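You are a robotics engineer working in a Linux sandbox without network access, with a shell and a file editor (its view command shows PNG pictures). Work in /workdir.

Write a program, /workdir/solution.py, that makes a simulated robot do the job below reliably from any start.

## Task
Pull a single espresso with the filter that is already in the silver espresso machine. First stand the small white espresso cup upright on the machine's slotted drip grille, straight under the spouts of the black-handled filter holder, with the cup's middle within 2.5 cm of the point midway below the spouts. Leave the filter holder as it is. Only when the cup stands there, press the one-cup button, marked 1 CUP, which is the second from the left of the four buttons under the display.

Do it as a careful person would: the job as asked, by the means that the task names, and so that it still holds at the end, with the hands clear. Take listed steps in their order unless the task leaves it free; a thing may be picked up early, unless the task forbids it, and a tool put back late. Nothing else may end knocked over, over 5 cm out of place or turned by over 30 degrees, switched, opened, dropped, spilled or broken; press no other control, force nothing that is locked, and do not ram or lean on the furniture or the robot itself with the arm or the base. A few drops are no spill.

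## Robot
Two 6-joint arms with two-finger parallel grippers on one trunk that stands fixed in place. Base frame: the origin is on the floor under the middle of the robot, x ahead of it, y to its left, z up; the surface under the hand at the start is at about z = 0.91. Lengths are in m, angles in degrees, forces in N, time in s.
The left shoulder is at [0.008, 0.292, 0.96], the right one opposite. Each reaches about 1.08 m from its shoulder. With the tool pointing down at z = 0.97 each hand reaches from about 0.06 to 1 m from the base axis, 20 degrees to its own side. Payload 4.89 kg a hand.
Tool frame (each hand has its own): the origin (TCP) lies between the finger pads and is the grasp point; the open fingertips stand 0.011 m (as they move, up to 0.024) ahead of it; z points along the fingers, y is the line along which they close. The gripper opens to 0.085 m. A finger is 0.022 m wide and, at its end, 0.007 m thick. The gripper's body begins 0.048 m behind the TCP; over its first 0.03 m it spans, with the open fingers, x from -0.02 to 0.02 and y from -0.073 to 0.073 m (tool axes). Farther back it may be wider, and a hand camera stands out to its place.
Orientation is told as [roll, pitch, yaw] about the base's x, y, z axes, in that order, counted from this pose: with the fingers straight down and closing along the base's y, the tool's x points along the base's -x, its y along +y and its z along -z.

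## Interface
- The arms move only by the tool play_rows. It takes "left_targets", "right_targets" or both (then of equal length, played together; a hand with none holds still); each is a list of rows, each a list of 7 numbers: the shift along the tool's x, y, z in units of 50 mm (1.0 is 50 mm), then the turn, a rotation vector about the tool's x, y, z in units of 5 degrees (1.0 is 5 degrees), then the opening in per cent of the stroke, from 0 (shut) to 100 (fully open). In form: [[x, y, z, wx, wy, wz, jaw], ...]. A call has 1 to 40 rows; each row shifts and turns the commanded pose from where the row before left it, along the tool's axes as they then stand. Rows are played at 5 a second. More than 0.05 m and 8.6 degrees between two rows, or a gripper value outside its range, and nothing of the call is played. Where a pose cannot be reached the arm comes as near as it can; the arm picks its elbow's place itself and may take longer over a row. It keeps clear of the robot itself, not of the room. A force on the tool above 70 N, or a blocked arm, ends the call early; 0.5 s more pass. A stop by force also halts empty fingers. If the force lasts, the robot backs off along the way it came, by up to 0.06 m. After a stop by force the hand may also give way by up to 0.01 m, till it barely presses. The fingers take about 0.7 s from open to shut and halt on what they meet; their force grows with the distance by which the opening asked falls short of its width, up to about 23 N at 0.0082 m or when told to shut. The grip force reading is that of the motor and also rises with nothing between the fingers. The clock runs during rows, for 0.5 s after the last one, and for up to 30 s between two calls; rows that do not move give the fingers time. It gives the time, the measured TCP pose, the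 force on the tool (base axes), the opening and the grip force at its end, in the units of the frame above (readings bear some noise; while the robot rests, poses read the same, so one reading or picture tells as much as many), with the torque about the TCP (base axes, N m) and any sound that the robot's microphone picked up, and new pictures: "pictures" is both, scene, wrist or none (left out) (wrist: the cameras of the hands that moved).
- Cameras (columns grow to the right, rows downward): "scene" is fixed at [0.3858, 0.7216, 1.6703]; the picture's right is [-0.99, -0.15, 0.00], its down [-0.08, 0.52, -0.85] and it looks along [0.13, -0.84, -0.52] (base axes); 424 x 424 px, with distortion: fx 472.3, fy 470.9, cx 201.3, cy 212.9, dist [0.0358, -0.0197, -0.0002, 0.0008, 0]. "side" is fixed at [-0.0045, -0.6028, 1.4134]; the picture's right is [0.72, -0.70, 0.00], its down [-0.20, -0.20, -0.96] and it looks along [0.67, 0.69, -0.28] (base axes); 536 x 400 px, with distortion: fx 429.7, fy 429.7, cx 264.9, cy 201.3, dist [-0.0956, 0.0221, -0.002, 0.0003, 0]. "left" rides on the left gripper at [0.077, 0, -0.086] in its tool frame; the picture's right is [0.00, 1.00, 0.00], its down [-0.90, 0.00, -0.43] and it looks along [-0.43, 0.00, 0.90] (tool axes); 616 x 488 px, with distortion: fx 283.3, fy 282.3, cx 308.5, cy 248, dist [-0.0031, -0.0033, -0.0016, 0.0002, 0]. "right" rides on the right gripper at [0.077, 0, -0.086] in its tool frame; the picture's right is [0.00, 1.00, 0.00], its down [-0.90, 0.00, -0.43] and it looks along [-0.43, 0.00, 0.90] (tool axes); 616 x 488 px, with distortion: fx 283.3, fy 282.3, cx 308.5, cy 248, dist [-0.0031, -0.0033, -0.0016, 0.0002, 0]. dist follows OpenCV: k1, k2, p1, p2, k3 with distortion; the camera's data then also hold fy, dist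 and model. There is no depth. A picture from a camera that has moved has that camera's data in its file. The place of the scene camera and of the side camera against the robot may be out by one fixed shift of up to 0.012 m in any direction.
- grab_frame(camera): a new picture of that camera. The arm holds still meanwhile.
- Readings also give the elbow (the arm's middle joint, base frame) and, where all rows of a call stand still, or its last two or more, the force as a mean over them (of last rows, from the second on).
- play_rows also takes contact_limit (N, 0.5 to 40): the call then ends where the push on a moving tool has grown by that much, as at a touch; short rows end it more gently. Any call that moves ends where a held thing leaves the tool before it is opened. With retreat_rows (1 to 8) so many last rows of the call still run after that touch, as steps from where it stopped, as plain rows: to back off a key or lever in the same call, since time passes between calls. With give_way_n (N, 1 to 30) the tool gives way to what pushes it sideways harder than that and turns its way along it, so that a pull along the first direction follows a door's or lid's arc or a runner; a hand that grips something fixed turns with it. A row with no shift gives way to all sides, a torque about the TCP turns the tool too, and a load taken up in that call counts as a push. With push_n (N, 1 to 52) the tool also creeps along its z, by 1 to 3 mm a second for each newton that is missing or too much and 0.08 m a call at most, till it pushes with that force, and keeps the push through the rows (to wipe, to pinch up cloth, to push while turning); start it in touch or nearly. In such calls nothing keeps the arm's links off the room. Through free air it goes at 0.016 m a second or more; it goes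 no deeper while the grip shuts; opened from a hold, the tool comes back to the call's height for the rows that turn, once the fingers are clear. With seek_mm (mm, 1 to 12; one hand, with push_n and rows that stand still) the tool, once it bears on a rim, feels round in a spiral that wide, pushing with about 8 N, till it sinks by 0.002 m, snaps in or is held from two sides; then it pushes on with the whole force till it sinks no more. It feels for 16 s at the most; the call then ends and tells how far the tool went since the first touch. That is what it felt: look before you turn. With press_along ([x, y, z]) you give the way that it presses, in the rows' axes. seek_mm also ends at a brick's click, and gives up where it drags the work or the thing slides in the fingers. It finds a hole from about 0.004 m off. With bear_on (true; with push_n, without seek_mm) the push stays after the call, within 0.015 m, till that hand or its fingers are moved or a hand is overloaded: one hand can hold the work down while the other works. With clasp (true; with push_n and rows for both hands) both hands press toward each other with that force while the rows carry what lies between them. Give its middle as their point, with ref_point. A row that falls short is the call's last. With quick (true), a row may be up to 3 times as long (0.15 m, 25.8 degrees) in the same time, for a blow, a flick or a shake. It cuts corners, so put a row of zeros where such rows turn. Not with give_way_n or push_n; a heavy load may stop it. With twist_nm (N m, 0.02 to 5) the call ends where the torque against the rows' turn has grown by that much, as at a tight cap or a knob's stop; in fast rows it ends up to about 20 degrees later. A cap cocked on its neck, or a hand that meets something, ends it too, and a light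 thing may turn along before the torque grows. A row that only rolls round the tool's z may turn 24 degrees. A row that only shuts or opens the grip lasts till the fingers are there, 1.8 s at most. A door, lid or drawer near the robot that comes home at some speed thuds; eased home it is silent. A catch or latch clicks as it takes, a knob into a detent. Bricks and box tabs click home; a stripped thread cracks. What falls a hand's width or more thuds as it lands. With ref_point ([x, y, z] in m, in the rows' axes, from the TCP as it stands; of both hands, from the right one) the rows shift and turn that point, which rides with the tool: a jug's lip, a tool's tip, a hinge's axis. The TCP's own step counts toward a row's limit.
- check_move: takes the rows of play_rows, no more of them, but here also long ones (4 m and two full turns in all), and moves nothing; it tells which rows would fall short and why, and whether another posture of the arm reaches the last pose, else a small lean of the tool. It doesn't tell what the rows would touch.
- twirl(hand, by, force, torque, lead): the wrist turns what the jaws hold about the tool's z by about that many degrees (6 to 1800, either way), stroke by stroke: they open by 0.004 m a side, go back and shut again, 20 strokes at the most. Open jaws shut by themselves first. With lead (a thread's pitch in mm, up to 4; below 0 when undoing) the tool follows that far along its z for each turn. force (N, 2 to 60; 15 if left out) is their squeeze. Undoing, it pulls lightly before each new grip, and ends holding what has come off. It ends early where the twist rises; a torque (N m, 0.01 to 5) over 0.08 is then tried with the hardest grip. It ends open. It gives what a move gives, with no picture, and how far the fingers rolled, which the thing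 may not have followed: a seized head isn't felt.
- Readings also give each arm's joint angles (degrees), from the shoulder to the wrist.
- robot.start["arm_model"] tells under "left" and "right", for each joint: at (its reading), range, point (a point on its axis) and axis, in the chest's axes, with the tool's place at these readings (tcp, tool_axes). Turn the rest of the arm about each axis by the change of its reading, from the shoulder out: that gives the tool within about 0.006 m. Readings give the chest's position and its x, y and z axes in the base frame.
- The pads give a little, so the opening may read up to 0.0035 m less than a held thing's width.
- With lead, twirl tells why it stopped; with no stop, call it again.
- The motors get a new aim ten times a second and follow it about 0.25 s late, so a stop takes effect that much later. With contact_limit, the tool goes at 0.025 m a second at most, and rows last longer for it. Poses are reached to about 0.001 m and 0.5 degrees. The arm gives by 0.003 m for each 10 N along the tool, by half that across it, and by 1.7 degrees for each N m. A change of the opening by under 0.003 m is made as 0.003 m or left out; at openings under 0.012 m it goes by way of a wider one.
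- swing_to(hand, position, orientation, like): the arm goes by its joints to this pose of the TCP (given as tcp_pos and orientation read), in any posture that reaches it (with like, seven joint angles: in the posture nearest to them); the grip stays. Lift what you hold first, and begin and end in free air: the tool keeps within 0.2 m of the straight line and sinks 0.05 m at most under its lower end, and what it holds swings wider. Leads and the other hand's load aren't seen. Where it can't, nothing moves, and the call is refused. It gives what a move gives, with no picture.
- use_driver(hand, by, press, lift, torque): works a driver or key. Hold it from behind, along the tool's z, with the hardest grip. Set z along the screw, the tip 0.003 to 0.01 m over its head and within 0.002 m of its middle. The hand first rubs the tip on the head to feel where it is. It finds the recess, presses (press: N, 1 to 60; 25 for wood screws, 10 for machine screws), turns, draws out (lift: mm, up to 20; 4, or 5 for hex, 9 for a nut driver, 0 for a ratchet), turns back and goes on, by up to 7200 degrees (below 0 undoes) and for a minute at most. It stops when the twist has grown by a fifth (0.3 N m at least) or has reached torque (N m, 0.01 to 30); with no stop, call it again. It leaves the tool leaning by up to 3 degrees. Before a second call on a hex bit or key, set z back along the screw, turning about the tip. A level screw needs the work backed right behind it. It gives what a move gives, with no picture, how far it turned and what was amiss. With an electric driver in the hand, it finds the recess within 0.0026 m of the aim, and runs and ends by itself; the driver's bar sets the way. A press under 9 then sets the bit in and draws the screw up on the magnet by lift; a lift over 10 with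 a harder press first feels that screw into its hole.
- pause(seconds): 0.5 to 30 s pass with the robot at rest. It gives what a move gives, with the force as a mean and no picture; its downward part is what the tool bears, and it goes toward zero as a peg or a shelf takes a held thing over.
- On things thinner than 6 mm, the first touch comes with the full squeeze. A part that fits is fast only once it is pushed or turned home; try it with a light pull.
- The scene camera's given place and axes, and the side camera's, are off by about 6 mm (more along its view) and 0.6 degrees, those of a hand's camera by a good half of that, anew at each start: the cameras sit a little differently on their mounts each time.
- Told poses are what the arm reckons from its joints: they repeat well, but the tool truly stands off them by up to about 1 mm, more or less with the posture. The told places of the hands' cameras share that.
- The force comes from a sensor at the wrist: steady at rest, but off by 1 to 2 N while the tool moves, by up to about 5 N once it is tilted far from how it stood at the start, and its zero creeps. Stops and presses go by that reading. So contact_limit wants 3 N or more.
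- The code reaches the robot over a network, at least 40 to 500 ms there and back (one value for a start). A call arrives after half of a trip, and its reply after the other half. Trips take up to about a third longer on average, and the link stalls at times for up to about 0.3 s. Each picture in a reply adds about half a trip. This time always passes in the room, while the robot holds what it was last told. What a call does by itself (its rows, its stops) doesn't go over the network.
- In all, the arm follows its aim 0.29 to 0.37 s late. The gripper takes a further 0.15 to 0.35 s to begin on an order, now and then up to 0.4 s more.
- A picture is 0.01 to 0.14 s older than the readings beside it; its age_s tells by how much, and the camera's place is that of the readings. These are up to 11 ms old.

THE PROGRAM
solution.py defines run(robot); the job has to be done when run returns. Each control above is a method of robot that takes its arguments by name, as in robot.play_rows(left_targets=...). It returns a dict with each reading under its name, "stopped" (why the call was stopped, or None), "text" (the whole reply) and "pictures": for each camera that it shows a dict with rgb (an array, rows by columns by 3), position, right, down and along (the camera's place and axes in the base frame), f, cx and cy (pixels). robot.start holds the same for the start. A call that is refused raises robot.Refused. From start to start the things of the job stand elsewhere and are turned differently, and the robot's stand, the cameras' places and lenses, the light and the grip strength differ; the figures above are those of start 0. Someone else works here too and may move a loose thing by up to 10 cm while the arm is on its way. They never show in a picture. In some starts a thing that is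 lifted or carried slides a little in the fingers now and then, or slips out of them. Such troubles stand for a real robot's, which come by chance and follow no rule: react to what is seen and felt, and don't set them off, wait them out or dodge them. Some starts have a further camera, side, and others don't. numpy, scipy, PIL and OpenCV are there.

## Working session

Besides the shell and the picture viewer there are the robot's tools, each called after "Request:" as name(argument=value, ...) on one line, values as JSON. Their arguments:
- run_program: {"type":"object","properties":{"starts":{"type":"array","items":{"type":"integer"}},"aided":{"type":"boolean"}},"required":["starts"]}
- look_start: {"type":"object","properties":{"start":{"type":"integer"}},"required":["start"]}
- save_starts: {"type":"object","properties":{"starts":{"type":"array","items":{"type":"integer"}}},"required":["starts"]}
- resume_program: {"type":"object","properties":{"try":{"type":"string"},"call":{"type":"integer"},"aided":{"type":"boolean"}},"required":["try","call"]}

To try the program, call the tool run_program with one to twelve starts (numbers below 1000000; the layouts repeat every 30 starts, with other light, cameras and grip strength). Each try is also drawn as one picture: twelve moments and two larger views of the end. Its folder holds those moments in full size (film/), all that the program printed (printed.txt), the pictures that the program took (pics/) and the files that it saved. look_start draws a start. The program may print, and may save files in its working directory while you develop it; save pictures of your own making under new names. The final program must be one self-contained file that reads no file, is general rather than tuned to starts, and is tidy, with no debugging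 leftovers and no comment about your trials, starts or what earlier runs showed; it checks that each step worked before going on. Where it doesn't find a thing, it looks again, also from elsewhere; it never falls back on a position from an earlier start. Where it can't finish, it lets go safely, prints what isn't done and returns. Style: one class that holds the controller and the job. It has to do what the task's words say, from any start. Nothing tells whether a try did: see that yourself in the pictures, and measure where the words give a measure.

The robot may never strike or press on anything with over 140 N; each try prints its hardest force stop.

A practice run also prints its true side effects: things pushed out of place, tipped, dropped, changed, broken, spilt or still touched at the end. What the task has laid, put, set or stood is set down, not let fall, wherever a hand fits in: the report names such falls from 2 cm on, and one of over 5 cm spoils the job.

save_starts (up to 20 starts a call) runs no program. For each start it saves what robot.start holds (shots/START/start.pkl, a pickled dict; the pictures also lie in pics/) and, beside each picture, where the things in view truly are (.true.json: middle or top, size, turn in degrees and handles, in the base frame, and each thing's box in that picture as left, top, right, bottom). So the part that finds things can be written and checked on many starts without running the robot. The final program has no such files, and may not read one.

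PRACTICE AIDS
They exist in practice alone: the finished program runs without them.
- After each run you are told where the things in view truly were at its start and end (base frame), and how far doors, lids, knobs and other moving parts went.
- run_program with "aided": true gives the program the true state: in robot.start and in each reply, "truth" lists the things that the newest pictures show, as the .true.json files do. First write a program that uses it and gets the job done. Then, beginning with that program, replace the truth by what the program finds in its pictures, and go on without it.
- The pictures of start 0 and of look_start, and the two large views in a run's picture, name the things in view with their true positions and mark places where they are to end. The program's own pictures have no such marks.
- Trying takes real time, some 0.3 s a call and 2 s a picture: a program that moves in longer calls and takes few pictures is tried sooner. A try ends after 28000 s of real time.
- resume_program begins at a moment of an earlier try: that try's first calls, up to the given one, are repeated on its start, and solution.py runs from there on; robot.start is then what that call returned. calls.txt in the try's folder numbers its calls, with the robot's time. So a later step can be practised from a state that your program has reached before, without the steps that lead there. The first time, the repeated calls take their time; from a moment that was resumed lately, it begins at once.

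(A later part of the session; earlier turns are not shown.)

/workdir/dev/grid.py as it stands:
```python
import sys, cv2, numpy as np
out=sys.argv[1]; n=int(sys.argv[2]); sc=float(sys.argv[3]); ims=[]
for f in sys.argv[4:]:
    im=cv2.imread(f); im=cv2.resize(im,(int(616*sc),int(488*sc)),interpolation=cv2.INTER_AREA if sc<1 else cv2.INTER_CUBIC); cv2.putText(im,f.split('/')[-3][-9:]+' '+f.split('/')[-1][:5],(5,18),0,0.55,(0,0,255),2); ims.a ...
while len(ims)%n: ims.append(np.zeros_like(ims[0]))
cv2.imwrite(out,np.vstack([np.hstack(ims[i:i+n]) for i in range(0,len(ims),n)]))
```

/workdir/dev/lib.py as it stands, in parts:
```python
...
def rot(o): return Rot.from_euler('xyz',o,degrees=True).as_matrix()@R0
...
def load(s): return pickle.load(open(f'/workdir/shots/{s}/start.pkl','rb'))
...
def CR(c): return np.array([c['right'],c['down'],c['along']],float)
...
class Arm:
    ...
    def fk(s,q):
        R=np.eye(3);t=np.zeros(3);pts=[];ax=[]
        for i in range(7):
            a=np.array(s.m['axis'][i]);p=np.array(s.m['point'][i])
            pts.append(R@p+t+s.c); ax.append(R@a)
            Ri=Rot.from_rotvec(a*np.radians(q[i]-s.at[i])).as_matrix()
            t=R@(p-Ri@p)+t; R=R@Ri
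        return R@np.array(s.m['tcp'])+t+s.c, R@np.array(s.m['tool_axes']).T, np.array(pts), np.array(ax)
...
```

```bash
cd /workdir/dev; df -h /workdir | tail -1; free -g | head -2; cat > t3.py <<'E'
from lib import *
np.set_printoptions(precision=2,suppress=True,linewidth=200)
L=pickle.load(open('../runs/004_start0/log.pkl','rb'))
d=load(0);A=Arm(d,'right')
for tag,r in L:
    if 'right' in r.get('pictures',{}) and 'time' in r:
        c=r['pictures']['right'];R=rot(r['right_orientation']);p=np.array(r['right_tcp_pos'])
        pf,Rf,_,_=A.fk(r['right_joint angles'])
        al=np.array([-0.43,0,0.9028]);al/=np.linalg.norm(al);M=np.array([[0,1,0],np.cross(al,[0,1,0]),al])
        Rc=CR(c).T@M; pc=c['position']-Rc@np.array([.077,0,-.086])
        print(f'{tag:6s}','cam-read',1000*(pc-p),np.degrees(Rot.from_matrix(Rc@R.T).as_rotvec()),'cam-fk',1000*(pc-pf),np.degrees(Rot.from_matrix(Rc@Rf.T).as_rotvec()),'camTCP',1000*pc,np.degrees([np.arctan2(Rc[1,2],Rc[0,2]),-np.arcsin(Rc[2,2]),np.arcsin(Rc[2,1])]))
E
python3 t3.py
```

```text
/dev/vda        252G  1.6G   80G   2% /
               total        used        free      shared  buff/cache   available
Mem:               3           0           3           0           0           3
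       cam-read [-0.46  1.07 -0.35] [0.1  0.05 0.04] cam-fk [-0.33  1.03 -0.51] [ 0.09  0.07 -0.03] camTCP [ 330.04  -58.13 1152.05] [10.09 44.94 -0.18]
       cam-read [-0.15  1.3  -0.42] [ 0.07  0.02 -0.02] cam-fk [-0.    1.27  0.02] [ 0.06  0.   -0.04] camTCP [ 329.95  -56.3  1051.58] [ 9.79 25.11  0.06]
       cam-read [-0.2   1.27 -0.57] [0.07 0.06 0.01] cam-fk [-0.39  1.42 -0.14] [0.16 0.02 0.02] camTCP [329.9  -57.83 961.93] [10.05 14.05 -0.2 ]
       cam-read [-0.04  0.61 -0.43] [0.08 0.01 0.  ] cam-fk [-0.02  0.51 -0.35] [ 0.01  0.03 -0.06] camTCP [370.96 -49.79 951.27] [10.04 14.19 -0.2 ]
       cam-read [-0.12  0.95 -0.61] [0.08 0.05 0.06] cam-fk [-0.21  1.59 -0.26] [0.06 0.01 0.03] camTCP [428.58 -39.85 950.89] [ 9.93 13.73  0.3 ]
grip   cam-read [-0.3   1.07 -0.56] [ 0.05  0.04 -0.  ] cam-fk [-0.32  0.85 -0.3 ] [ 0.06  0.01 -0.05] camTCP [428.7  -39.83 952.44] [10.42 14.13 -0.13]
lift   cam-read [-0.19  0.95 -0.59] [0.06 0.08 0.02] cam-fk [-0.54  1.04 -1.06] [ 0.02  0.06 -0.01] camTCP [428.81 -40.15 970.91] [ 9.95 14.06 -0.13]
pre    cam-read [-0.11  0.69 -0.7 ] [ 0.08  0.01 -0.03] cam-fk [-0.47  0.82 -0.41] [ 0.06  0.04 -0.02] camTCP [ 656.69  -45.61 1014.6 ] [28.22 14.07 -0.32]
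in     cam-read [-0.28  1.16 -0.79] [ 0.05  0.07 -0.03] cam-fk [ 0.06  0.52 -1.64] [ 0.06  0.1  -0.1 ] camTCP [ 778.72   20.96 1013.11] [28.06 14.24  0.11]
in     cam-read [-0.11  0.86 -0.74] [ 0.07  0.   -0.01] cam-fk [ 0.23  0.36 -0.  ] [ 0.1   0.   -0.09] camTCP [ 832.79   48.36 1014.46] [27.62 13.67 -0.21]
down   cam-read [-0.52  0.8  -0.72] [ 0.03  0.07 -0.07] cam-fk [-0.48  1.11 -0.78] [ 0.05  0.08 -0.02] camTCP [ 833.28   48.5  1003.18] [28.   13.75  0.28]
open   cam-read [-0.13  1.22 -0.65] [0.08 0.04 0.05] cam-fk [-0.    1.69  0.26] [ 0.13 -0.04  0.01] camTCP [ 832.57   48.62 1003.35] [28.05 14.2   0.09]
out    cam-read [-0.41  1.15 -0.52] [0.05 0.04 0.  ] cam-fk [0.08 0.66 0.15] [ 0.1  -0.02 -0.1 ] camTCP [ 780.39   21.05 1003.88] [28.16 14.   -0.38]
out    cam-read [-0.07  1.33 -0.61] [ 0.05  0.03 -0.02] cam-fk [ 0.13  1.14 -0.04] [ 0.06 -0.02 -0.05] camTCP [ 728.33   -7.67 1002.49] [28.13 14.   -0.37]
out    cam-read [-0.3   0.97 -0.51] [0.08 0.03 0.03] cam-fk [-0.68  1.32 -0.59] [0.03 0.04 0.01] camTCP [ 621.    -62.53 1024.39] [27.64 14.09  0.01]
up     cam-read [-0.63  1.11 -0.44] [ 0.05  0.08 -0.01] cam-fk [-0.48  1.34  0.05] [ 0.09 -0.02 -0.01] camTCP [ 603.37  -73.19 1203.16] [ 9.98  0.17 -0.03]
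pre    cam-read [-0.12  1.03 -0.85] [ 0.08  0.07 -0.06] cam-fk [-0.45  0.97 -0.23] [ 0.09  0.01 -0.05] camTCP [ 653.18   68.43 1201.45] [ 0.04  0.16 -0.05]
pre    cam-read [-0.28  1.35 -0.64] [ 0.07  0.06 -0.07] cam-fk [-0.81  1.84  0.23] [ 0.11 -0.01  0.04] camTCP [ 713.62   68.35 1201.76] [ 0.02 -0.24 -0.09]
press  cam-read [-0.28  1.23 -0.83] [ 0.07 -0.01  0.02] cam-fk [-0.05  1.58 -0.6 ] [0.09 0.04 0.02] camTCP [ 731.22   68.43 1200.87] [ 0.02  0.28 -0.01]
back   cam-read [-0.18  1.17 -0.84] [ 0.08  0.09 -0.04] cam-fk [ 0.01  0.82 -0.67] [ 0.12  0.06 -0.03] camTCP [ 654.72   67.87 1200.86] [ 0.06 -0.31 -0.14]
back   cam-read [-0.29  0.96 -0.6 ] [ 0.09  0.11 -0.07] cam-fk [-0.31  0.86 -0.8 ] [ 0.01  0.06 -0.06] camTCP [ 573.21  -11.84 1141.1 ] [19.73  0.07 -0.13]
```

```bash
cd /workdir; cat > dev/collect.py <<'E'
import pickle
import numpy as np
from scipy.spatial.transform import Rotation as Rot
R0=np.diag([-1.,1,-1]); UP=np.array([0,0,1.])
def rot(o): return Rot.from_euler('xyz',o,degrees=True).as_matrix()@R0
def rpy(R): return [float(a) for a in Rot.from_matrix(R@R0).as_euler('xyz',degrees=True)]
def hd(y): return np.array([np.cos(np.radians(y)),np.sin(np.radians(y)),0])
def aim(yaw,dip,roll=0):
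    d=np.radians(dip); z=hd(yaw)*np.cos(d)-UP*np.sin(d); x=hd(yaw)*np.sin(d)+UP*np.cos(d)
    return np.c_[x,np.cross(z,x),z]@Rot.from_euler('z',roll,degrees=True).as_matrix()
def wrap(a): return (a+180)%360-180
class B:
    def __init__(s,robot): s.r=robot; s.s=dict(robot.start); s.jaw={'left':100,'right':100}; s.log=[]; s.T={}; s.take(dict(robot.start),'start')
    def pose(s,h): return np.array(s.s[h+'_tcp_pos']),rot(s.s[h+'_orientation'])
    def take(s,r,tag=''):
        s.s.update(r)
        for t in r.get('truth',[]): s.T[t['name']]=t
        s.log.append((tag,{**s.s,'pictures':r.get('pictures',{}),'truth':dict(s.T),'text':r['text'],'stopped':r['stopped']}))
        return r
    def move(s,h,p=None,R=None,jaw=None,step=0.035,look=False,tag='',still=0,**kw):
        p0,Ra=s.pose(h); R=Ra if R is None else R; p=p0 if p is None else p
        if jaw is not None: s.jaw[h]=jaw
        rv=Rot.from_matrix(Ra.T@R).as_rotvec(); d=np.array(p)-p0
        n=max(1,int(np.ceil(max(np.linalg.norm(d)/step,np.degrees(np.linalg.norm(rv))/7))))
        rows=[]
        for i in range(n):
            Ri=Ra@Rot.from_rotvec(rv*i/n).as_matrix()
            rows.append([*map(float,Ri.T@d/n/0.05),*map(float,np.degrees(rv)/n/5),s.jaw[h]])
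        rows+=[[0,0,0,0,0,0,s.jaw[h]]]*(still+2*look)
        r=s.take(s.r.play_rows(**{h+'_targets':rows},pictures='wrist' if look else 'none',**kw),tag)
        e=np.linalg.norm(s.pose(h)[0]-p)
        if e>0.004 and tag!='down' and tag!='press': print('!',tag,round(e,3),(r['stopped'] or '')[:90])
        return r
    def cup(s):
        c=s.T['espresso cup']; return np.array(c['centre'])-0.012*hd(c['yaw'])-0.028*UP,c['yaw'],c['tilt']
def run(robot):
    b=B(robot)
    try: job(b,robot)
    finally: pickle.dump(b.log,open('log.pkl','wb'))
def job(b,robot):
    b.move('left',[.3,.45,1.35])
    b.take(robot.swing_to(hand='right',position=[.45,-.08,1.2],orientation=rpy(aim(15,10)),like=[35,5,0,100,10,-105,5]),'swing')
    b.move('right',[.45,-.05,1.2],aim(10,0),look=True,tag='first')
    spot=np.array(b.T['brewing spot']['top']); Bt=spot+[-.083,0,.241]
    for o,y,d,r in [((-.16,-.07,-.03),15,0,-35),((-.16,.07,-.03),-8,0,35),((-.12,0,-.05),0,-8,0),((-.14,-.12,.03),30,14,0),((-.2,-.02,-.1),5,0,0)]:
        b.move('right',Bt+o,aim(y,d,r),look=True,tag='survey')
    b.move('right',Bt+[-.22,-.05,-.02],aim(15,20))
    for attempt in range(4):
        foot,h,tilt=b.cup()
        if tilt>15: print('cup tilted',b.T['espresso cup']); return
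        v=foot[:2]-[.06,-.42]; nat=np.degrees(np.arctan2(v[1],v[0])-np.arcsin(.133/np.linalg.norm(v)))
        b.move('right',foot-0.06*hd(nat)+0.2*UP,aim(nat,50),jaw=100,look=True,tag='top')
        b.move('right',foot-0.08*hd(nat+20)+0.13*UP,aim(nat+20,40),look=True,tag='top')
        foot,h,tilt=b.cup()
        cand=[(abs(y-nat)*.3+min(abs(wrap(h-y))*.5,2*abs(wrap(h-y-180))+5),y) for y in nat+np.arange(-25,36,2.5) if abs(wrap(h-y))<45 or abs(wrap(h-y-180))<18]
        if not cand:
            b.move('right',[.45,-.3,1.22],aim(10,20)); b.move('right',[.45,-.55,1.25],aim(-15,20))
            turn=wrap(nat-h); a=min((h,h-180,h+180),key=lambda a:max(abs(a),abs(a+turn)))
            print('turning',h,a,a+turn)
            b.move('left',foot+[0,0,.25],rot([0,0,0]),look=True,tag='ltop')
            b.move('left',foot+[0,0,.11],rot([0,0,a]),look=True,tag='ltop'); foot=b.cup()[0]
            b.move('left',foot+[0,0,.11])
            b.move('left',foot+[0,0,.04],contact_limit=5); b.move('left',jaw=0,still=3,look=True,tag='lgrip')
            b.move('left',foot+[0,0,.048]); b.move('left',foot+[0,0,.048],rot([0,0,a+turn]),look=True,tag='lheld')
            b.move('left',foot+[0,0,.035],contact_limit=3,tag='down'); b.move('left',jaw=100,still=3)
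            b.move('left',foot+[0,0,.12],look=True,tag='ltop'); b.move('left',foot+[0,0,.3],rot([0,0,0])); b.move('left',[.3,.45,1.35])
            b.move('right',[.45,-.3,1.22],aim(10,20))
            continue
        y=min(cand)[1]; R=aim(y,14); f=hd(y)
        b.move('right',foot-.1*f+.07*UP,R,look=True,tag='pre')
        if np.linalg.norm(b.cup()[0]-foot)>.01: print('moved at pre',b.cup()[0]-foot); b.move('right',foot-.1*f+.15*UP); continue
        b.move('right',foot-.065*f+.042*UP,R,look=True,tag='pre')
        if np.linalg.norm(b.cup()[0]-foot)>.01: print('moved at pre2',b.cup()[0]-foot); b.move('right',foot-.1*f+.15*UP); continue
        b.move('right',foot-.004*f+.042*UP,R,look=True,tag='around',contact_limit=5)
        if np.linalg.norm(b.cup()[0]-foot)>.01: print('moved at around',b.cup()[0]-foot); b.move('right',foot-.1*f+.05*UP);b.move('right',foot-.1*f+.15*UP); continue
        b.move('right',jaw=0,still=3,look=True,tag='grip')
        def rel():
            p,Rr=b.pose('right'); c=b.T['espresso cup']; return np.round(1000*(b.cup()[0]-p)@np.c_[Rr[:,2]*[1,1,0]/np.cos(np.radians(14)),Rr[:,1],UP]).astype(int).tolist(),c['tilt'],round(b.s['right_width']*1000)
        st=[rel()]
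        b.move('right',foot-.004*f+.067*UP,R,look=True,tag='held'); st.append(rel())
        R=aim(28,14); f=hd(28); t=spot+.042*UP-.004*f
        ok=True
        for p,kw in ((t-.26*f-.022*UP,{}),(t-.19*f+.012*UP,{}),(t-.08*f+.012*UP,dict(contact_limit=5))):
            if b.s['right_width']<.04: ok=False; break
            b.move('right',p,R,look=True,tag='held',**kw); st.append(rel())
        print('h',round(wrap(h-y)),'grip',b.s['right_grip_force'],st)
        if not ok or b.s['right_width']<.04:
            print('LOST',b.s['time'],b.T['espresso cup']['centre'],b.T['espresso cup']['tilt'],b.s['stopped'])
            p=b.pose('right')[0]; b.move('right',p+.02*UP,jaw=100); b.move('right',p-.1*f+.05*UP,look=True,tag='lost');b.move('right',p-.15*f+.15*UP,look=True,tag='lost'); continue
        t[:2]=spot[:2]+b.pose('right')[0][:2]-b.cup()[0][:2]
        b.move('right',t+.008*UP,R,contact_limit=5,look=True,tag='held')
        b.move('right',t-.012*UP,R,contact_limit=3,tag='down')
        b.move('right',jaw=100,still=3,look=True,tag='around')
        p=b.pose('right')[0]
        b.move('right',p-.1*f+.005*UP,look=True,tag='placed')
        b.move('right',p-.24*f+.03*UP,look=True,tag='placed')
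        b.move('right',Bt+[-.2,-.12,-.1],aim(28,0),look=True,tag='check')
        b.move('right',Bt+[-.2,-.02,-.1],aim(5,0),look=True,tag='check')
        break
    else: return
    print('off',np.round(1000*(b.cup()[0]-spot),1),b.cup()[1:])
    bt=Bt+[0,.017,0]
    b.move('right',bt+[-.14,0,0],aim(0,0),jaw=0,look=True,tag='ready')
    b.move('right',bt+[-.035,0,0])
    r=b.move('right',bt+[-.012,0,0],contact_limit=6,step=0.003,tag='press'); print('press',r.get('heard'),r['right_wrist_force'],r['right_tcp_pos'][0]-bt[0])
    b.move('right',bt+[-.14,0,0],look=True,tag='brew')
    b.take(robot.pause(seconds=8)); b.move('right',Bt+[-.2,-.02,-.1],aim(5,0),jaw=100,look=True,tag='end')
E
cp dev/collect.py solution.py
```

```text
(no output)
```

Request:
run_program(starts=[1,2,4,8,21,22], aided=true)

```text
start 1: the program ran to its end; ended at 105 s after 42 calls; force stops 0; side effects: none; picture: runs/010_start1/film.png
truly, at the start (base frame, m): espresso cup middle [0.293, -0.106, 0.938], turned -127.0 degrees; brewing spot top [0.837, 0.1, 0.961], turned -90.0 degrees; one-cup button middle [0.757, 0.117, 1.202], slid to -0.0 (shut 0.0, open 0.002); steam knob middle [0.785, -0.038, 1.228], turned to 0.0 degrees (shut 0.0, open 90.0); hot water button middle [0.757, 0.049, 1.202], slid to -0.0 (shut 0.0, open 0.002)
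truly, at the end (base frame, m): espresso cup middle [0.827, 0.095, 0.989], turned -156.0 degrees; brewing spot top [0.837, 0.1, 0.961], turned -90.0 degrees; one-cup button middle [0.757, 0.117, 1.202], slid to -0.0 (shut 0.0, open 0.002); yellow microfibre cloth middle [0.623, 0.075, 0.915], its own corners [[0.532, 0.229, 0.916], [0.523, -0.064, 0.925], [0.717, -0.08, 0.914], [0.724, 0.223, 0.913]], 98% lying open; two-cup button middle [0.757, 0.083, 1.202], slid to -0.0 (shut 0.0, open 0.002); hot water button middle [0.757, 0.049, 1.202], slid to -0.0 (shut 0.0, open 0.002); portafilter middle [0.776, 0.118, 1.088], turned -105.0 degrees; power button middle [0.757, 0.151, 1.202], slid to -0.0 (shut 0.0, open 0.002); pressure needle middle [0.756, 0.06, 1.247], turned to 0.0 degrees (shut 0.0, open 240.0); drip tray middle [0.802, 0.1, 0.939], turned -90.0 degrees; steam wand middle [0.803, -0.049, 1.093], turned to -0.0 degrees (shut 0.0, open 38.0); steam knob middle [0.785, -0.038, 1.228], turned to 0.0 degrees (shut 0.0, open 90.0); drip grille middle [0.816, 0.1, 0.957], turned -90.0 degrees; grind button middle [0.795, 0.238, 1.185], slid to -0.0 (shut 0.0, open 0.002); grind size dial middle [0.785, 0.238, 1.238], turned to 60.0 degrees (shut 0.0, open 120.0); double filter basket middle [0.605, -0.175, 0.923], turned -90.0 degrees
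truly, parts that move: one-cup button slides from 0 (shut) to 2 (open) mm: -0 at the start, -0 to 1.7 on the way, -0 at the end; steam knob turns from 0 (shut) to 90 (open) degrees: 0 at the start, 0 to 0 on the way, 0 at the end; hot water button slides from 0 (shut) to 2 (open) mm: -0 at the start, -0 to -0 on the way, -0 at the end; two-cup button slides from 0 (shut) to 2 (open) mm: -0 at the start, -0 to -0 on the way, -0 at the end; steam wand turns from 0 (shut) to 38 (open) degrees: -0 at the start, -0 to -0 on the way, -0 at the end; power button slides from 0 (shut) to 2 (open) mm: -0 at the start, -0 to -0 on the way, -0 at the end; grind size dial turns from 0 (shut) to 120 (open) degrees: 60 at the start, 60 to 60 on the way, 60 at the end; grind button slides from 0 (shut) to 2 (open) mm: -0 at the start, -0 to -0 on the way, -0 at the end
! pre 0.062 
! pre 0.083 
! around 0.04 
! held 0.025 
h -179 grip 22.6 [([27, 33, -71], 25, 5), ([27, 33, -71], 26, 5)]
LOST 38.1 [0.314, -0.114, 0.94] 26 None
! lost 0.091 
! lost 0.187 
h 176 grip 24.8 [([4, 0, -42], 0, 60), ([4, 0, -42], 1, 60), ([4, 0, -42], 0, 60), ([4, 0, -43], 0, 60), ([4, 0, -42], 1, 60)]
off [ 1.  -0.1  0. ] (-156.0, 0)
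press click [-0.4, -4.7, -2.3] -0.022199999999999998

start 2: the program ran to its end; ended at 98 s after 49 calls; force stops 0; side effects: none; picture: runs/010_start2/film.png
truly, at the start (base frame, m): espresso cup middle [0.327, -0.206, 0.938], turned -112.0 degrees; brewing spot top [0.837, 0.0, 0.961], turned -90.0 degrees; one-cup button middle [0.757, 0.017, 1.202], slid to -0.0 (shut 0.0, open 0.002); power button middle [0.757, 0.051, 1.202], slid to -0.0 (shut 0.0, open 0.002); grind size dial middle [0.785, 0.138, 1.238], turned to 60.0 degrees (shut 0.0, open 120.0); two-cup button middle [0.757, -0.017, 1.202], slid to -0.0 (shut 0.0, open 0.002); hot water button middle [0.757, -0.051, 1.202], slid to -0.0 (shut 0.0, open 0.002); steam knob middle [0.785, -0.138, 1.228], turned to 0.0 degrees (shut 0.0, open 90.0)
truly, at the end (base frame, m): espresso cup middle [0.327, -0.206, 0.938], turned -112.0 degrees; brewing spot top [0.837, 0.0, 0.961], turned -90.0 degrees; one-cup button middle [0.757, 0.017, 1.202], slid to -0.0 (shut 0.0, open 0.002); double filter basket middle [0.605, -0.275, 0.923], turned -90.0 degrees; blind filter basket middle [0.59, -0.365, 0.922], turned -90.0 degrees; yellow microfibre cloth middle [0.623, -0.025, 0.915], its own corners [[0.532, 0.129, 0.916], [0.523, -0.164, 0.925], [0.717, -0.18, 0.914], [0.724, 0.123, 0.913]], 98% lying open
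truly, parts that move: one-cup button slides from 0 (shut) to 2 (open) mm: -0 at the start, -0 to -0 on the way, -0 at the end; power button slides from 0 (shut) to 2 (open) mm: -0 at the start, -0 to -0 on the way, -0 at the end; grind size dial turns from 0 (shut) to 120 (open) degrees: 60 at the start, 60 to 60 on the way, 60 at the end; two-cup button slides from 0 (shut) to 2 (open) mm: -0 at the start, -0 to -0 on the way, -0 at the end; hot water button slides from 0 (shut) to 2 (open) mm: -0 at the start, -0 to -0 on the way, -0 at the end; steam knob turns from 0 (shut) to 90 (open) degrees: 0 at the start, 0 to 0 on the way, 0 at the end; steam wand turns from 0 (shut) to 38 (open) degrees: -0 at the start, -0 to -0 on the way, -0 at the end; grind button slides from 0 (shut) to 2 (open) mm: -0 at the start, -0 to -0 on the way, -0 at the end
! top 0.044 
! pre 0.11 
! pre 0.129 
! around 0.138 
! held 0.111 
h -165 grip 30.5 [([46, 2, -166], 0, 0), ([44, 3, -163], 0, 0)]
LOST 40.4 [0.327, -0.206, 0.938] 0 None
! lost 0.104 
! lost 0.195 
! top 0.044 
! pre 0.11 
! pre 0.128 
! around 0.137 
! held 0.113 
h -165 grip 29.8 [([46, 1, -166], 0, 0), ([45, 2, -165], 0, 0)]
LOST 58.0 [0.327, -0.206, 0.938] 0 None
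! lost 0.103 
! lost 0.195 
! top 0.044 
! pre 0.11 
! pre 0.129 
! around 0.138 
! held 0.114 
h -165 grip 30.9 [([46, 2, -166], 0, 0), ([46, 2, -165], 0, 0)]
LOST 75.5 [0.327, -0.206, 0.938] 0 None
! lost 0.104 
! lost 0.196 
! top 0.044 
! pre 0.11 
! pre 0.129 
! around 0.136 
! held 0.11 
h -165 grip 21.7 [([45, 4, -164], 0, 0), ([44, 5, -162], 0, 0)]
LOST 92.8 [0.327, -0.206, 0.938] 0 None
! lost 0.104 
! lost 0.196

start 4: the program ran to its end; ended at 84 s after 32 calls; force stops 0; side effects: none; picture: runs/010_start4/film.png
truly, at the start (base frame, m): espresso cup middle [0.5, -0.062, 0.938], turned 70.0 degrees; brewing spot top [0.887, 0.1, 0.961], turned -90.0 degrees; one-cup button middle [0.807, 0.117, 1.202], slid to -0.0 (shut 0.0, open 0.002)
truly, at the end (base frame, m): espresso cup middle [0.896, 0.107, 0.989], turned 38.0 degrees; brewing spot top [0.887, 0.1, 0.961], turned -90.0 degrees; one-cup button middle [0.807, 0.117, 1.202], slid to -0.0 (shut 0.0, open 0.002); yellow microfibre cloth middle [0.673, 0.075, 0.915], its own corners [[0.582, 0.229, 0.916], [0.573, -0.064, 0.925], [0.767, -0.08, 0.914], [0.774, 0.223, 0.913]], 98% lying open; two-cup button middle [0.807, 0.083, 1.202], slid to -0.0 (shut 0.0, open 0.002); hot water button middle [0.807, 0.049, 1.202], slid to -0.0 (shut 0.0, open 0.002); portafilter middle [0.826, 0.118, 1.088], turned -105.0 degrees; power button middle [0.807, 0.151, 1.202], slid to -0.0 (shut 0.0, open 0.002); pressure needle middle [0.806, 0.06, 1.247], turned to 0.0 degrees (shut 0.0, open 240.0); drip tray middle [0.852, 0.1, 0.939], turned -90.0 degrees; steam wand middle [0.853, -0.049, 1.093], turned to -0.0 degrees (shut 0.0, open 38.0); steam knob middle [0.835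, -0.038, 1.228], turned to 0.0 degrees (shut 0.0, open 90.0); drip grille middle [0.866, 0.1, 0.957], turned -90.0 degrees; grind button middle [0.845, 0.238, 1.185], slid to -0.0 (shut 0.0, open 0.002); grind size dial middle [0.835, 0.238, 1.238], turned to 60.0 degrees (shut 0.0, open 120.0); double filter basket middle [0.655, -0.175, 0.923], turned -90.0 degrees
truly, parts that move: one-cup button slides from 0 (shut) to 2 (open) mm: -0 at the start, -0 to 1.9 on the way, -0 at the end; hot water button slides from 0 (shut) to 2 (open) mm: -0 at the start, -0 to -0 on the way, -0 at the end; steam knob turns from 0 (shut) to 90 (open) degrees: 0 at the start, 0 to 0 on the way, 0 at the end; two-cup button slides from 0 (shut) to 2 (open) mm: -0 at the start, -0 to -0 on the way, -0 at the end; steam wand turns from 0 (shut) to 38 (open) degrees: -0 at the start, -0 to -0 on the way, -0 at the end; power button slides from 0 (shut) to 2 (open) mm: -0 at the start, -0 to -0 on the way, -0 at the end; pressure needle turns from 0 (shut) to 240 (open) degrees: 0 at the start, 0 to 0 on the way, 0 at the end; grind button slides from 0 (shut) to 2 (open) mm: -0 at the start, -0 to -0 on the way, -0 at the end
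h 10 grip 45.0 [([3, 1, -42], 0, 61), ([3, 0, -42], 0, 61), ([4, 0, -42], 0, 61), ([4, 0, -42], 0, 61), ([3, 0, -42], 0, 61)]
off [-0.5 -0.4  0. ] (38.0, 0)
press click [-4.7, 3.8, 2.4] -0.02190000000000003

start 8: the program ran to its end; ended at 126 s after 49 calls; force stops 0; side effects: something was spilt; picture: runs/010_start8/film.png
truly, at the start (base frame, m): espresso cup middle [0.43, -0.029, 0.938], turned 141.0 degrees; brewing spot top [0.837, 0.1, 0.961], turned -90.0 degrees; one-cup button middle [0.757, 0.117, 1.202], slid to -0.0 (shut 0.0, open 0.002); steam knob middle [0.785, -0.038, 1.228], turned to 0.0 degrees (shut 0.0, open 90.0); hot water button middle [0.757, 0.049, 1.202], slid to -0.0 (shut 0.0, open 0.002); two-cup button middle [0.757, 0.083, 1.202], slid to -0.0 (shut 0.0, open 0.002); power button middle [0.757, 0.151, 1.202], slid to -0.0 (shut 0.0, open 0.002)
truly, at the end (base frame, m): espresso cup middle [0.845, 0.102, 0.989], turned 28.0 degrees; brewing spot top [0.837, 0.1, 0.961], turned -90.0 degrees; one-cup button middle [0.757, 0.117, 1.202], slid to -0.0 (shut 0.0, open 0.002); yellow microfibre cloth middle [0.623, 0.075, 0.915], its own corners [[0.532, 0.229, 0.916], [0.523, -0.064, 0.925], [0.717, -0.08, 0.914], [0.724, 0.223, 0.913]], 98% lying open; two-cup button middle [0.757, 0.083, 1.202], slid to -0.0 (shut 0.0, open 0.002); hot water button middle [0.757, 0.049, 1.202], slid to -0.0 (shut 0.0, open 0.002); portafilter middle [0.776, 0.118, 1.088], turned -105.0 degrees; power button middle [0.757, 0.151, 1.202], slid to -0.0 (shut 0.0, open 0.002); pressure needle middle [0.756, 0.06, 1.247], turned to 0.0 degrees (shut 0.0, open 240.0); drip tray middle [0.802, 0.1, 0.939], turned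 -90.0 degrees; steam wand middle [0.803, -0.049, 1.093], turned to -0.0 degrees (shut 0.0, open 38.0); steam knob middle [0.785, -0.038, 1.228], turned to 0.0 degrees (shut 0.0, open 90.0); drip grille middle [0.815, 0.1, 0.957], turned -90.0 degrees; grind button middle [0.795, 0.238, 1.185], slid to -0.0 (shut 0.0, open 0.002); grind size dial middle [0.785, 0.238, 1.238], turned to 60.0 degrees (shut 0.0, open 120.0); double filter basket middle [0.605, -0.175, 0.923], turned -90.0 degrees
truly, parts that move: one-cup button slides from 0 (shut) to 2 (open) mm: -0 at the start, -0 to 1.2 on the way, -0 at the end; steam knob turns from 0 (shut) to 90 (open) degrees: 0 at the start, 0 to 0 on the way, 0 at the end; hot water button slides from 0 (shut) to 2 (open) mm: -0 at the start, -0 to -0 on the way, -0 at the end; two-cup button slides from 0 (shut) to 2 (open) mm: -0 at the start, -0 to -0 on the way, -0 at the end; power button slides from 0 (shut) to 2 (open) mm: -0 at the start, -0 to -0 on the way, -0 at the end; steam wand turns from 0 (shut) to 38 (open) degrees: -0 at the start, -0 to -0 on the way, -0 at the end; grind size dial turns from 0 (shut) to 120 (open) degrees: 60 at the start, 60 to 60 on the way, 60 at the end; grind button slides from 0 (shut) to 2 (open) mm: -0 at the start, -0 to -0 on the way, -0 at the end
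!  0.119 stopped in row 6 (right hand): the arm was blocked; the commanded pose is now the measured
turning 141.0 141.0 31.0342031645298
!  0.131 stopped in row 2 (right hand): the arm was blocked (upper arm on something outside); the c
h 1 grip 35.8 [([4, 0, -42], 0, 60), ([4, 0, -42], 1, 60), ([4, 1, -38], 2, 59), ([4, 0, -32], 4, 58), ([4, 0, -32], 5, 58)]
off [-2.6 -3.6  0. ] (28.0, 0)
press click [-4.2, 0.6, 1.7] -0.022499999999999964

start 21: the program ran to its end; ended at 103 s after 36 calls; force stops 0; side effects: none; picture: runs/010_start21/film.png
truly, at the start (base frame, m): espresso cup middle [0.463, 0.005, 0.938], turned -177.0 degrees; brewing spot top [0.887, 0.1, 0.961], turned -90.0 degrees; one-cup button middle [0.807, 0.117, 1.202], slid to -0.0 (shut 0.0, open 0.002)
truly, at the end (base frame, m): espresso cup middle [0.876, 0.098, 0.989], turned -167.0 degrees; brewing spot top [0.887, 0.1, 0.961], turned -90.0 degrees; one-cup button middle [0.807, 0.117, 1.202], slid to -0.0 (shut 0.0, open 0.002); yellow microfibre cloth middle [0.673, 0.075, 0.915], its own corners [[0.582, 0.229, 0.916], [0.573, -0.064, 0.925], [0.767, -0.08, 0.914], [0.774, 0.223, 0.913]], 98% lying open; two-cup button middle [0.807, 0.083, 1.202], slid to -0.0 (shut 0.0, open 0.002); hot water button middle [0.807, 0.049, 1.202], slid to -0.0 (shut 0.0, open 0.002); portafilter middle [0.826, 0.118, 1.088], turned -105.0 degrees; power button middle [0.807, 0.151, 1.202], slid to -0.0 (shut 0.0, open 0.002); pressure needle middle [0.806, 0.06, 1.247], turned to 0.0 degrees (shut 0.0, open 240.0); drip tray middle [0.852, 0.1, 0.939], turned -90.0 degrees; steam wand middle [0.853, -0.049, 1.093], turned to -0.0 degrees (shut 0.0, open 38.0);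 steam knob middle [0.835, -0.038, 1.228], turned to 0.0 degrees (shut 0.0, open 90.0); drip grille middle [0.866, 0.1, 0.957], turned -90.0 degrees; grind button middle [0.845, 0.238, 1.185], slid to -0.0 (shut 0.0, open 0.002); grind size dial middle [0.835, 0.238, 1.238], turned to 60.0 degrees (shut 0.0, open 120.0); double filter basket middle [0.655, -0.175, 0.923], turned -90.0 degrees
truly, parts that move: one-cup button slides from 0 (shut) to 2 (open) mm: -0 at the start, -0 to 1.5 on the way, -0 at the end; hot water button slides from 0 (shut) to 2 (open) mm: -0 at the start, -0 to -0 on the way, -0 at the end; steam knob turns from 0 (shut) to 90 (open) degrees: 0 at the start, 0 to 0 on the way, 0 at the end; two-cup button slides from 0 (shut) to 2 (open) mm: -0 at the start, -0 to -0 on the way, -0 at the end; steam wand turns from 0 (shut) to 38 (open) degrees: -0 at the start, -0 to -0 on the way, -0 at the end; power button slides from 0 (shut) to 2 (open) mm: -0 at the start, -0 to -0 on the way, -0 at the end; pressure needle turns from 0 (shut) to 240 (open) degrees: 0 at the start, 0 to 0 on the way, 0 at the end; grind button slides from 0 (shut) to 2 (open) mm: -0 at the start, -0 to -0 on the way, -0 at the end
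moved at pre [0.01598721 0.04853489 0.        ]
h 165 grip 42.0 [([5, 0, -42], 1, 61), ([4, 0, -41], 1, 61), ([4, 0, -42], 1, 61), ([5, 0, -41], 1, 61), ([4, 0, -42], 1, 61)]
off [0.7 0.7 0. ] (-167.0, 0)
press click [-2.9, 1.3, -1.6] -0.02210000000000001

start 22: the program ran to its end; ended at 90 s after 49 calls; force stops 0; side effects: none; picture: runs/010_start22/film.png
truly, at the start (base frame, m): espresso cup middle [0.229, -0.077, 0.938], turned 97.0 degrees; brewing spot top [0.787, 0.05, 0.961], turned -90.0 degrees; one-cup button middle [0.707, 0.067, 1.202], slid to -0.0 (shut 0.0, open 0.002); power button middle [0.707, 0.101, 1.202], slid to -0.0 (shut 0.0, open 0.002); grind size dial middle [0.735, 0.188, 1.238], turned to 60.0 degrees (shut 0.0, open 120.0); two-cup button middle [0.707, 0.033, 1.202], slid to -0.0 (shut 0.0, open 0.002); hot water button middle [0.707, -0.001, 1.202], slid to -0.0 (shut 0.0, open 0.002); steam knob middle [0.735, -0.088, 1.228], turned to 0.0 degrees (shut 0.0, open 90.0); grind button middle [0.745, 0.188, 1.185], slid to -0.0 (shut 0.0, open 0.002)
truly, at the end (base frame, m): espresso cup middle [0.229, -0.077, 0.938], turned 97.0 degrees; brewing spot top [0.787, 0.05, 0.961], turned -90.0 degrees; one-cup button middle [0.707, 0.067, 1.202], slid to -0.0 (shut 0.0, open 0.002); double filter basket middle [0.555, -0.225, 0.923], turned -90.0 degrees; blind filter basket middle [0.54, -0.315, 0.922], turned -90.0 degrees; yellow microfibre cloth middle [0.573, 0.025, 0.915], its own corners [[0.482, 0.179, 0.916], [0.473, -0.114, 0.925], [0.667, -0.13, 0.914], [0.674, 0.173, 0.913]], 98% lying open
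truly, parts that move: one-cup button slides from 0 (shut) to 2 (open) mm: -0 at the start, -0 to -0 on the way, -0 at the end; power button slides from 0 (shut) to 2 (open) mm: -0 at the start, -0 to -0 on the way, -0 at the end; grind size dial turns from 0 (shut) to 120 (open) degrees: 60 at the start, 60 to 60 on the way, 60 at the end; two-cup button slides from 0 (shut) to 2 (open) mm: -0 at the start, -0 to -0 on the way, -0 at the end; hot water button slides from 0 (shut) to 2 (open) mm: -0 at the start, -0 to -0 on the way, -0 at the end; steam knob turns from 0 (shut) to 90 (open) degrees: 0 at the start, 0 to 0 on the way, 0 at the end; grind button slides from 0 (shut) to 2 (open) mm: -0 at the start, -0 to -0 on the way, -0 at the end; steam wand turns from 0 (shut) to 38 (open) degrees: -0 at the start, -0 to -0 on the way, -0 at the end
!  0.059 stopped in row 9 (left hand): the arm was blocked (upper arm on something outside); the co
! top 0.028 
! pre 0.095 
! pre 0.114 
! around 0.123 
! held 0.097 
h 20 grip 16.8 [([49, 2, -149], 0, 0), ([47, 4, -145], 0, 0)]
LOST 39.2 [0.229, -0.077, 0.938] 0 None
! lost 0.104 
! lost 0.196 
! top 0.029 
! pre 0.096 
! pre 0.116 
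! around 0.124 
! held 0.098 
h 20 grip 15.8 [([50, 2, -150], 0, 0), ([48, 3, -147], 0, 0)]
LOST 55.2 [0.229, -0.077, 0.938] 0 None
! lost 0.103 
! lost 0.196 
! top 0.035 stopped in row 2 (left hand): the arm was blocked; the commanded pose is now the measured 
! top 0.04 
! pre 0.106 
! pre 0.123 
! around 0.124 
! held 0.097 
h 20 grip 16.8 [([45, 8, -154], 0, 0), ([42, 10, -150], 0, 0)]
LOST 69.7 [0.229, -0.077, 0.938] 0 None
! lost 0.104 
! lost 0.195 
! top 0.03 stopped in row 2 (left hand): the arm was blocked; the commanded pose is now the measured 
! top 0.047 
! pre 0.112 
! pre 0.126 
! around 0.124 
! held 0.09 
h 20 grip 14.5 [([40, 12, -157], 0, 0), ([36, 13, -148], 0, 0)]
LOST 84.5 [0.229, -0.077, 0.938] 0 None
! lost 0.105 
! lost 0.197
```

```bash
cd /workdir/dev; cat > t4.py <<'E'
from lib import *
import sys
for s in (8,22):
    L=pickle.load(open(f'../runs/010_start{s}/log.pkl','rb'))
    print(s,{k:L[0][1]['pictures'][k]['position'] for k in ('scene','side')})
    for tag,r in L[:(60 if s==8 else 12)]:
        if r['stopped'] and 'blocked' in r['stopped']:
            h='left' if 'left hand' in r['stopped'] else 'right'
            print(tag,r['stopped'],r[h+'_tcp_pos'],r[h+'_joint angles'],r[h+'_elbow'])
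    if s==8:
        for tag,r in L[-19:-5]:
            c=r['truth']['espresso cup']; print(tag,r['right_tcp_pos'],r['right_wrist_force'],r['right_width'],c['centre'],c['yaw'],c['tilt'],c['foot_top_z'])
L=pickle.load(open(f'../runs/010_start2/log.pkl','rb'))
for tag,r in L[10:16]: print(tag,r['right_tcp_pos'],r['right_joint angles'],[l for l in r['text'].split('\n') if not l.startswith(('left_','right_','chest','time','right joints'))])
E
python3 t4.py; cd ..; python3 dev/grid.py dev/v.png 3 0.9 shots/{22,8,3}/pics/000_scene.png shots/{22,2,7}/pics/000_side.png
```

```text
8 {'scene': array([0.4838, 0.7228, 1.7177]), 'side': array([-0.1238,  0.58  ,  1.3197])}
 stopped in row 6 (right hand): the arm was blocked; the commanded pose is now the measured one [0.4491, -0.4322, 1.2361] [-55.4, -33.9, 0.0, 110.4, -44.3, -42.1, -24.0] [-0.0688, -0.2209, 1.3132]
 stopped in row 2 (right hand): the arm was blocked (upper arm on something outside); the commanded pose is now the measured one [0.4497, -0.4301, 1.2357] [-55.0, -34.1, 0.0, 110.5, -44.1, -42.2, -23.9] [-0.0711, -0.2209, 1.3121]
around [0.4346, -0.0392, 0.9521] [-1.7, 0.9, 1.4] 0.0852 [0.448, -0.031, 0.938] 32.0 0 [0.91, 0.966]
grip [0.4346, -0.0393, 0.9523] [-1.0, 0.9, 1.7] 0.0596 [0.448, -0.031, 0.938] 32.0 0 [0.91, 0.966]
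held [0.4343, -0.0392, 0.9774] [-0.7, 1.6, -0.1] 0.0596 [0.448, -0.031, 0.963] 32.0 1 [0.935, 0.991]
held [0.6038, -0.0249, 0.9805] [-0.9, 1.0, 0.5] 0.0592 [0.618, -0.018, 0.971] 28.0 2 [0.941, 1.0]
held [0.6658, 0.0095, 1.0146] [-0.9, 1.6, 0.0] 0.0584 [0.68, 0.017, 1.011] 28.0 4 [0.98, 1.043]
held [0.7632, 0.0603, 1.0147] [-1.3, 1.7, 0.6] 0.0584 [0.777, 0.068, 1.011] 28.0 5 [0.98, 1.043]
held [0.8333, 0.0984, 1.0105] [-1.0, 1.0, 0.6] 0.0584 [0.847, 0.106, 1.007] 28.0 4 [0.976, 1.038]
down [0.8338, 0.0972, 0.9924] [-0.9, 1.4, 1.1] 0.0584 [0.847, 0.105, 0.989] 28.0 4 [0.958, 1.021]
around [0.8337, 0.0971, 0.9924] [-0.7, 1.2, 1.5] 0.0852 [0.845, 0.102, 0.989] 28.0 0 [0.961, 1.017]
placed [0.745, 0.0508, 0.9979] [-0.8, 1.8, 1.6] 0.0852 [0.845, 0.102, 0.989] 28.0 0 [0.961, 1.017]
placed [0.6228, -0.0157, 1.0222] [-0.6, 1.9, 1.5] 0.0852 [0.845, 0.102, 0.989] 28.0 0 [0.961, 1.017]
check [0.5541, -0.0201, 1.1028] [-0.3, 1.5, 1.5] 0.0852 [0.845, 0.102, 0.989] 28.0 0 [0.961, 1.017]
check [0.5543, 0.0805, 1.1016] [-1.1, 0.9, 2.1] 0.0852 [0.845, 0.102, 0.989] 28.0 0 [0.961, 1.017]
ready [0.6134, 0.1165, 1.2019] [-0.8, 1.1, 1.3] 0.0 [0.845, 0.102, 0.989] 28.0 0 [0.961, 1.017]
22 {'scene': array([0.1985, 0.7712, 1.6307]), 'side': array([ 0.701 , -0.8224,  1.4947])}
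 stopped in row 9 (left hand): the arm was blocked (upper arm on something outside); the commanded pose is now the measured one [0.3101, 0.3919, 1.3531] [-26.1, -26.0, 0.0, 75.8, 49.7, 89.7, -26.2] [-0.105, 0.332, 1.3418]
top [0.2733, -0.2117, 1.1097] [18.3, -28.5, 0.0, 114.8, -53.6, -90.7, 0.8] []
top [0.2716, -0.2249, 1.0796] [-22.0, -44.2, 0.0, 128.0, -63.0, -58.7, -38.5] ['right hand out of reach, approached as far as the arm can: row 2 (row 2: joint 4 at its end (1 is at the shoulder); short by 0.005 m and 2.0 degrees)']
pre [0.2728, -0.2247, 1.0783] [-20.7, -43.4, 0.0, 127.8, -62.0, -59.2, -37.3] ['right hand out of reach, approached as far as the arm can: row 1 (row 1: joint 4 at its end (1 is at the shoulder); short by 0.018 m and 7.0 degrees)']
pre [0.2734, -0.2239, 1.0773] [-24.0, -44.6, 0.0, 128.8, -63.5, -56.9, -40.7] ['right hand out of reach, approached as far as the arm can: row 1 (row 1: joint 4 at its end (1 is at the shoulder); short by 0.021 m and 6.0 degrees)']
around [0.2744, -0.2227, 1.0764] [-19.9, -43.1, 0.0, 128.1, -60.6, -59.0, -36.7] ['right hand out of reach, approached as far as the arm can: row 1 (row 1: joint 4 at its end (1 is at the shoulder); short by 0.022 m and 6.0 degrees)']
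grip [0.2744, -0.2226, 1.0763] [-20.0, -43.1, 0.0, 128.2, -60.7, -58.9, -36.9] []
```

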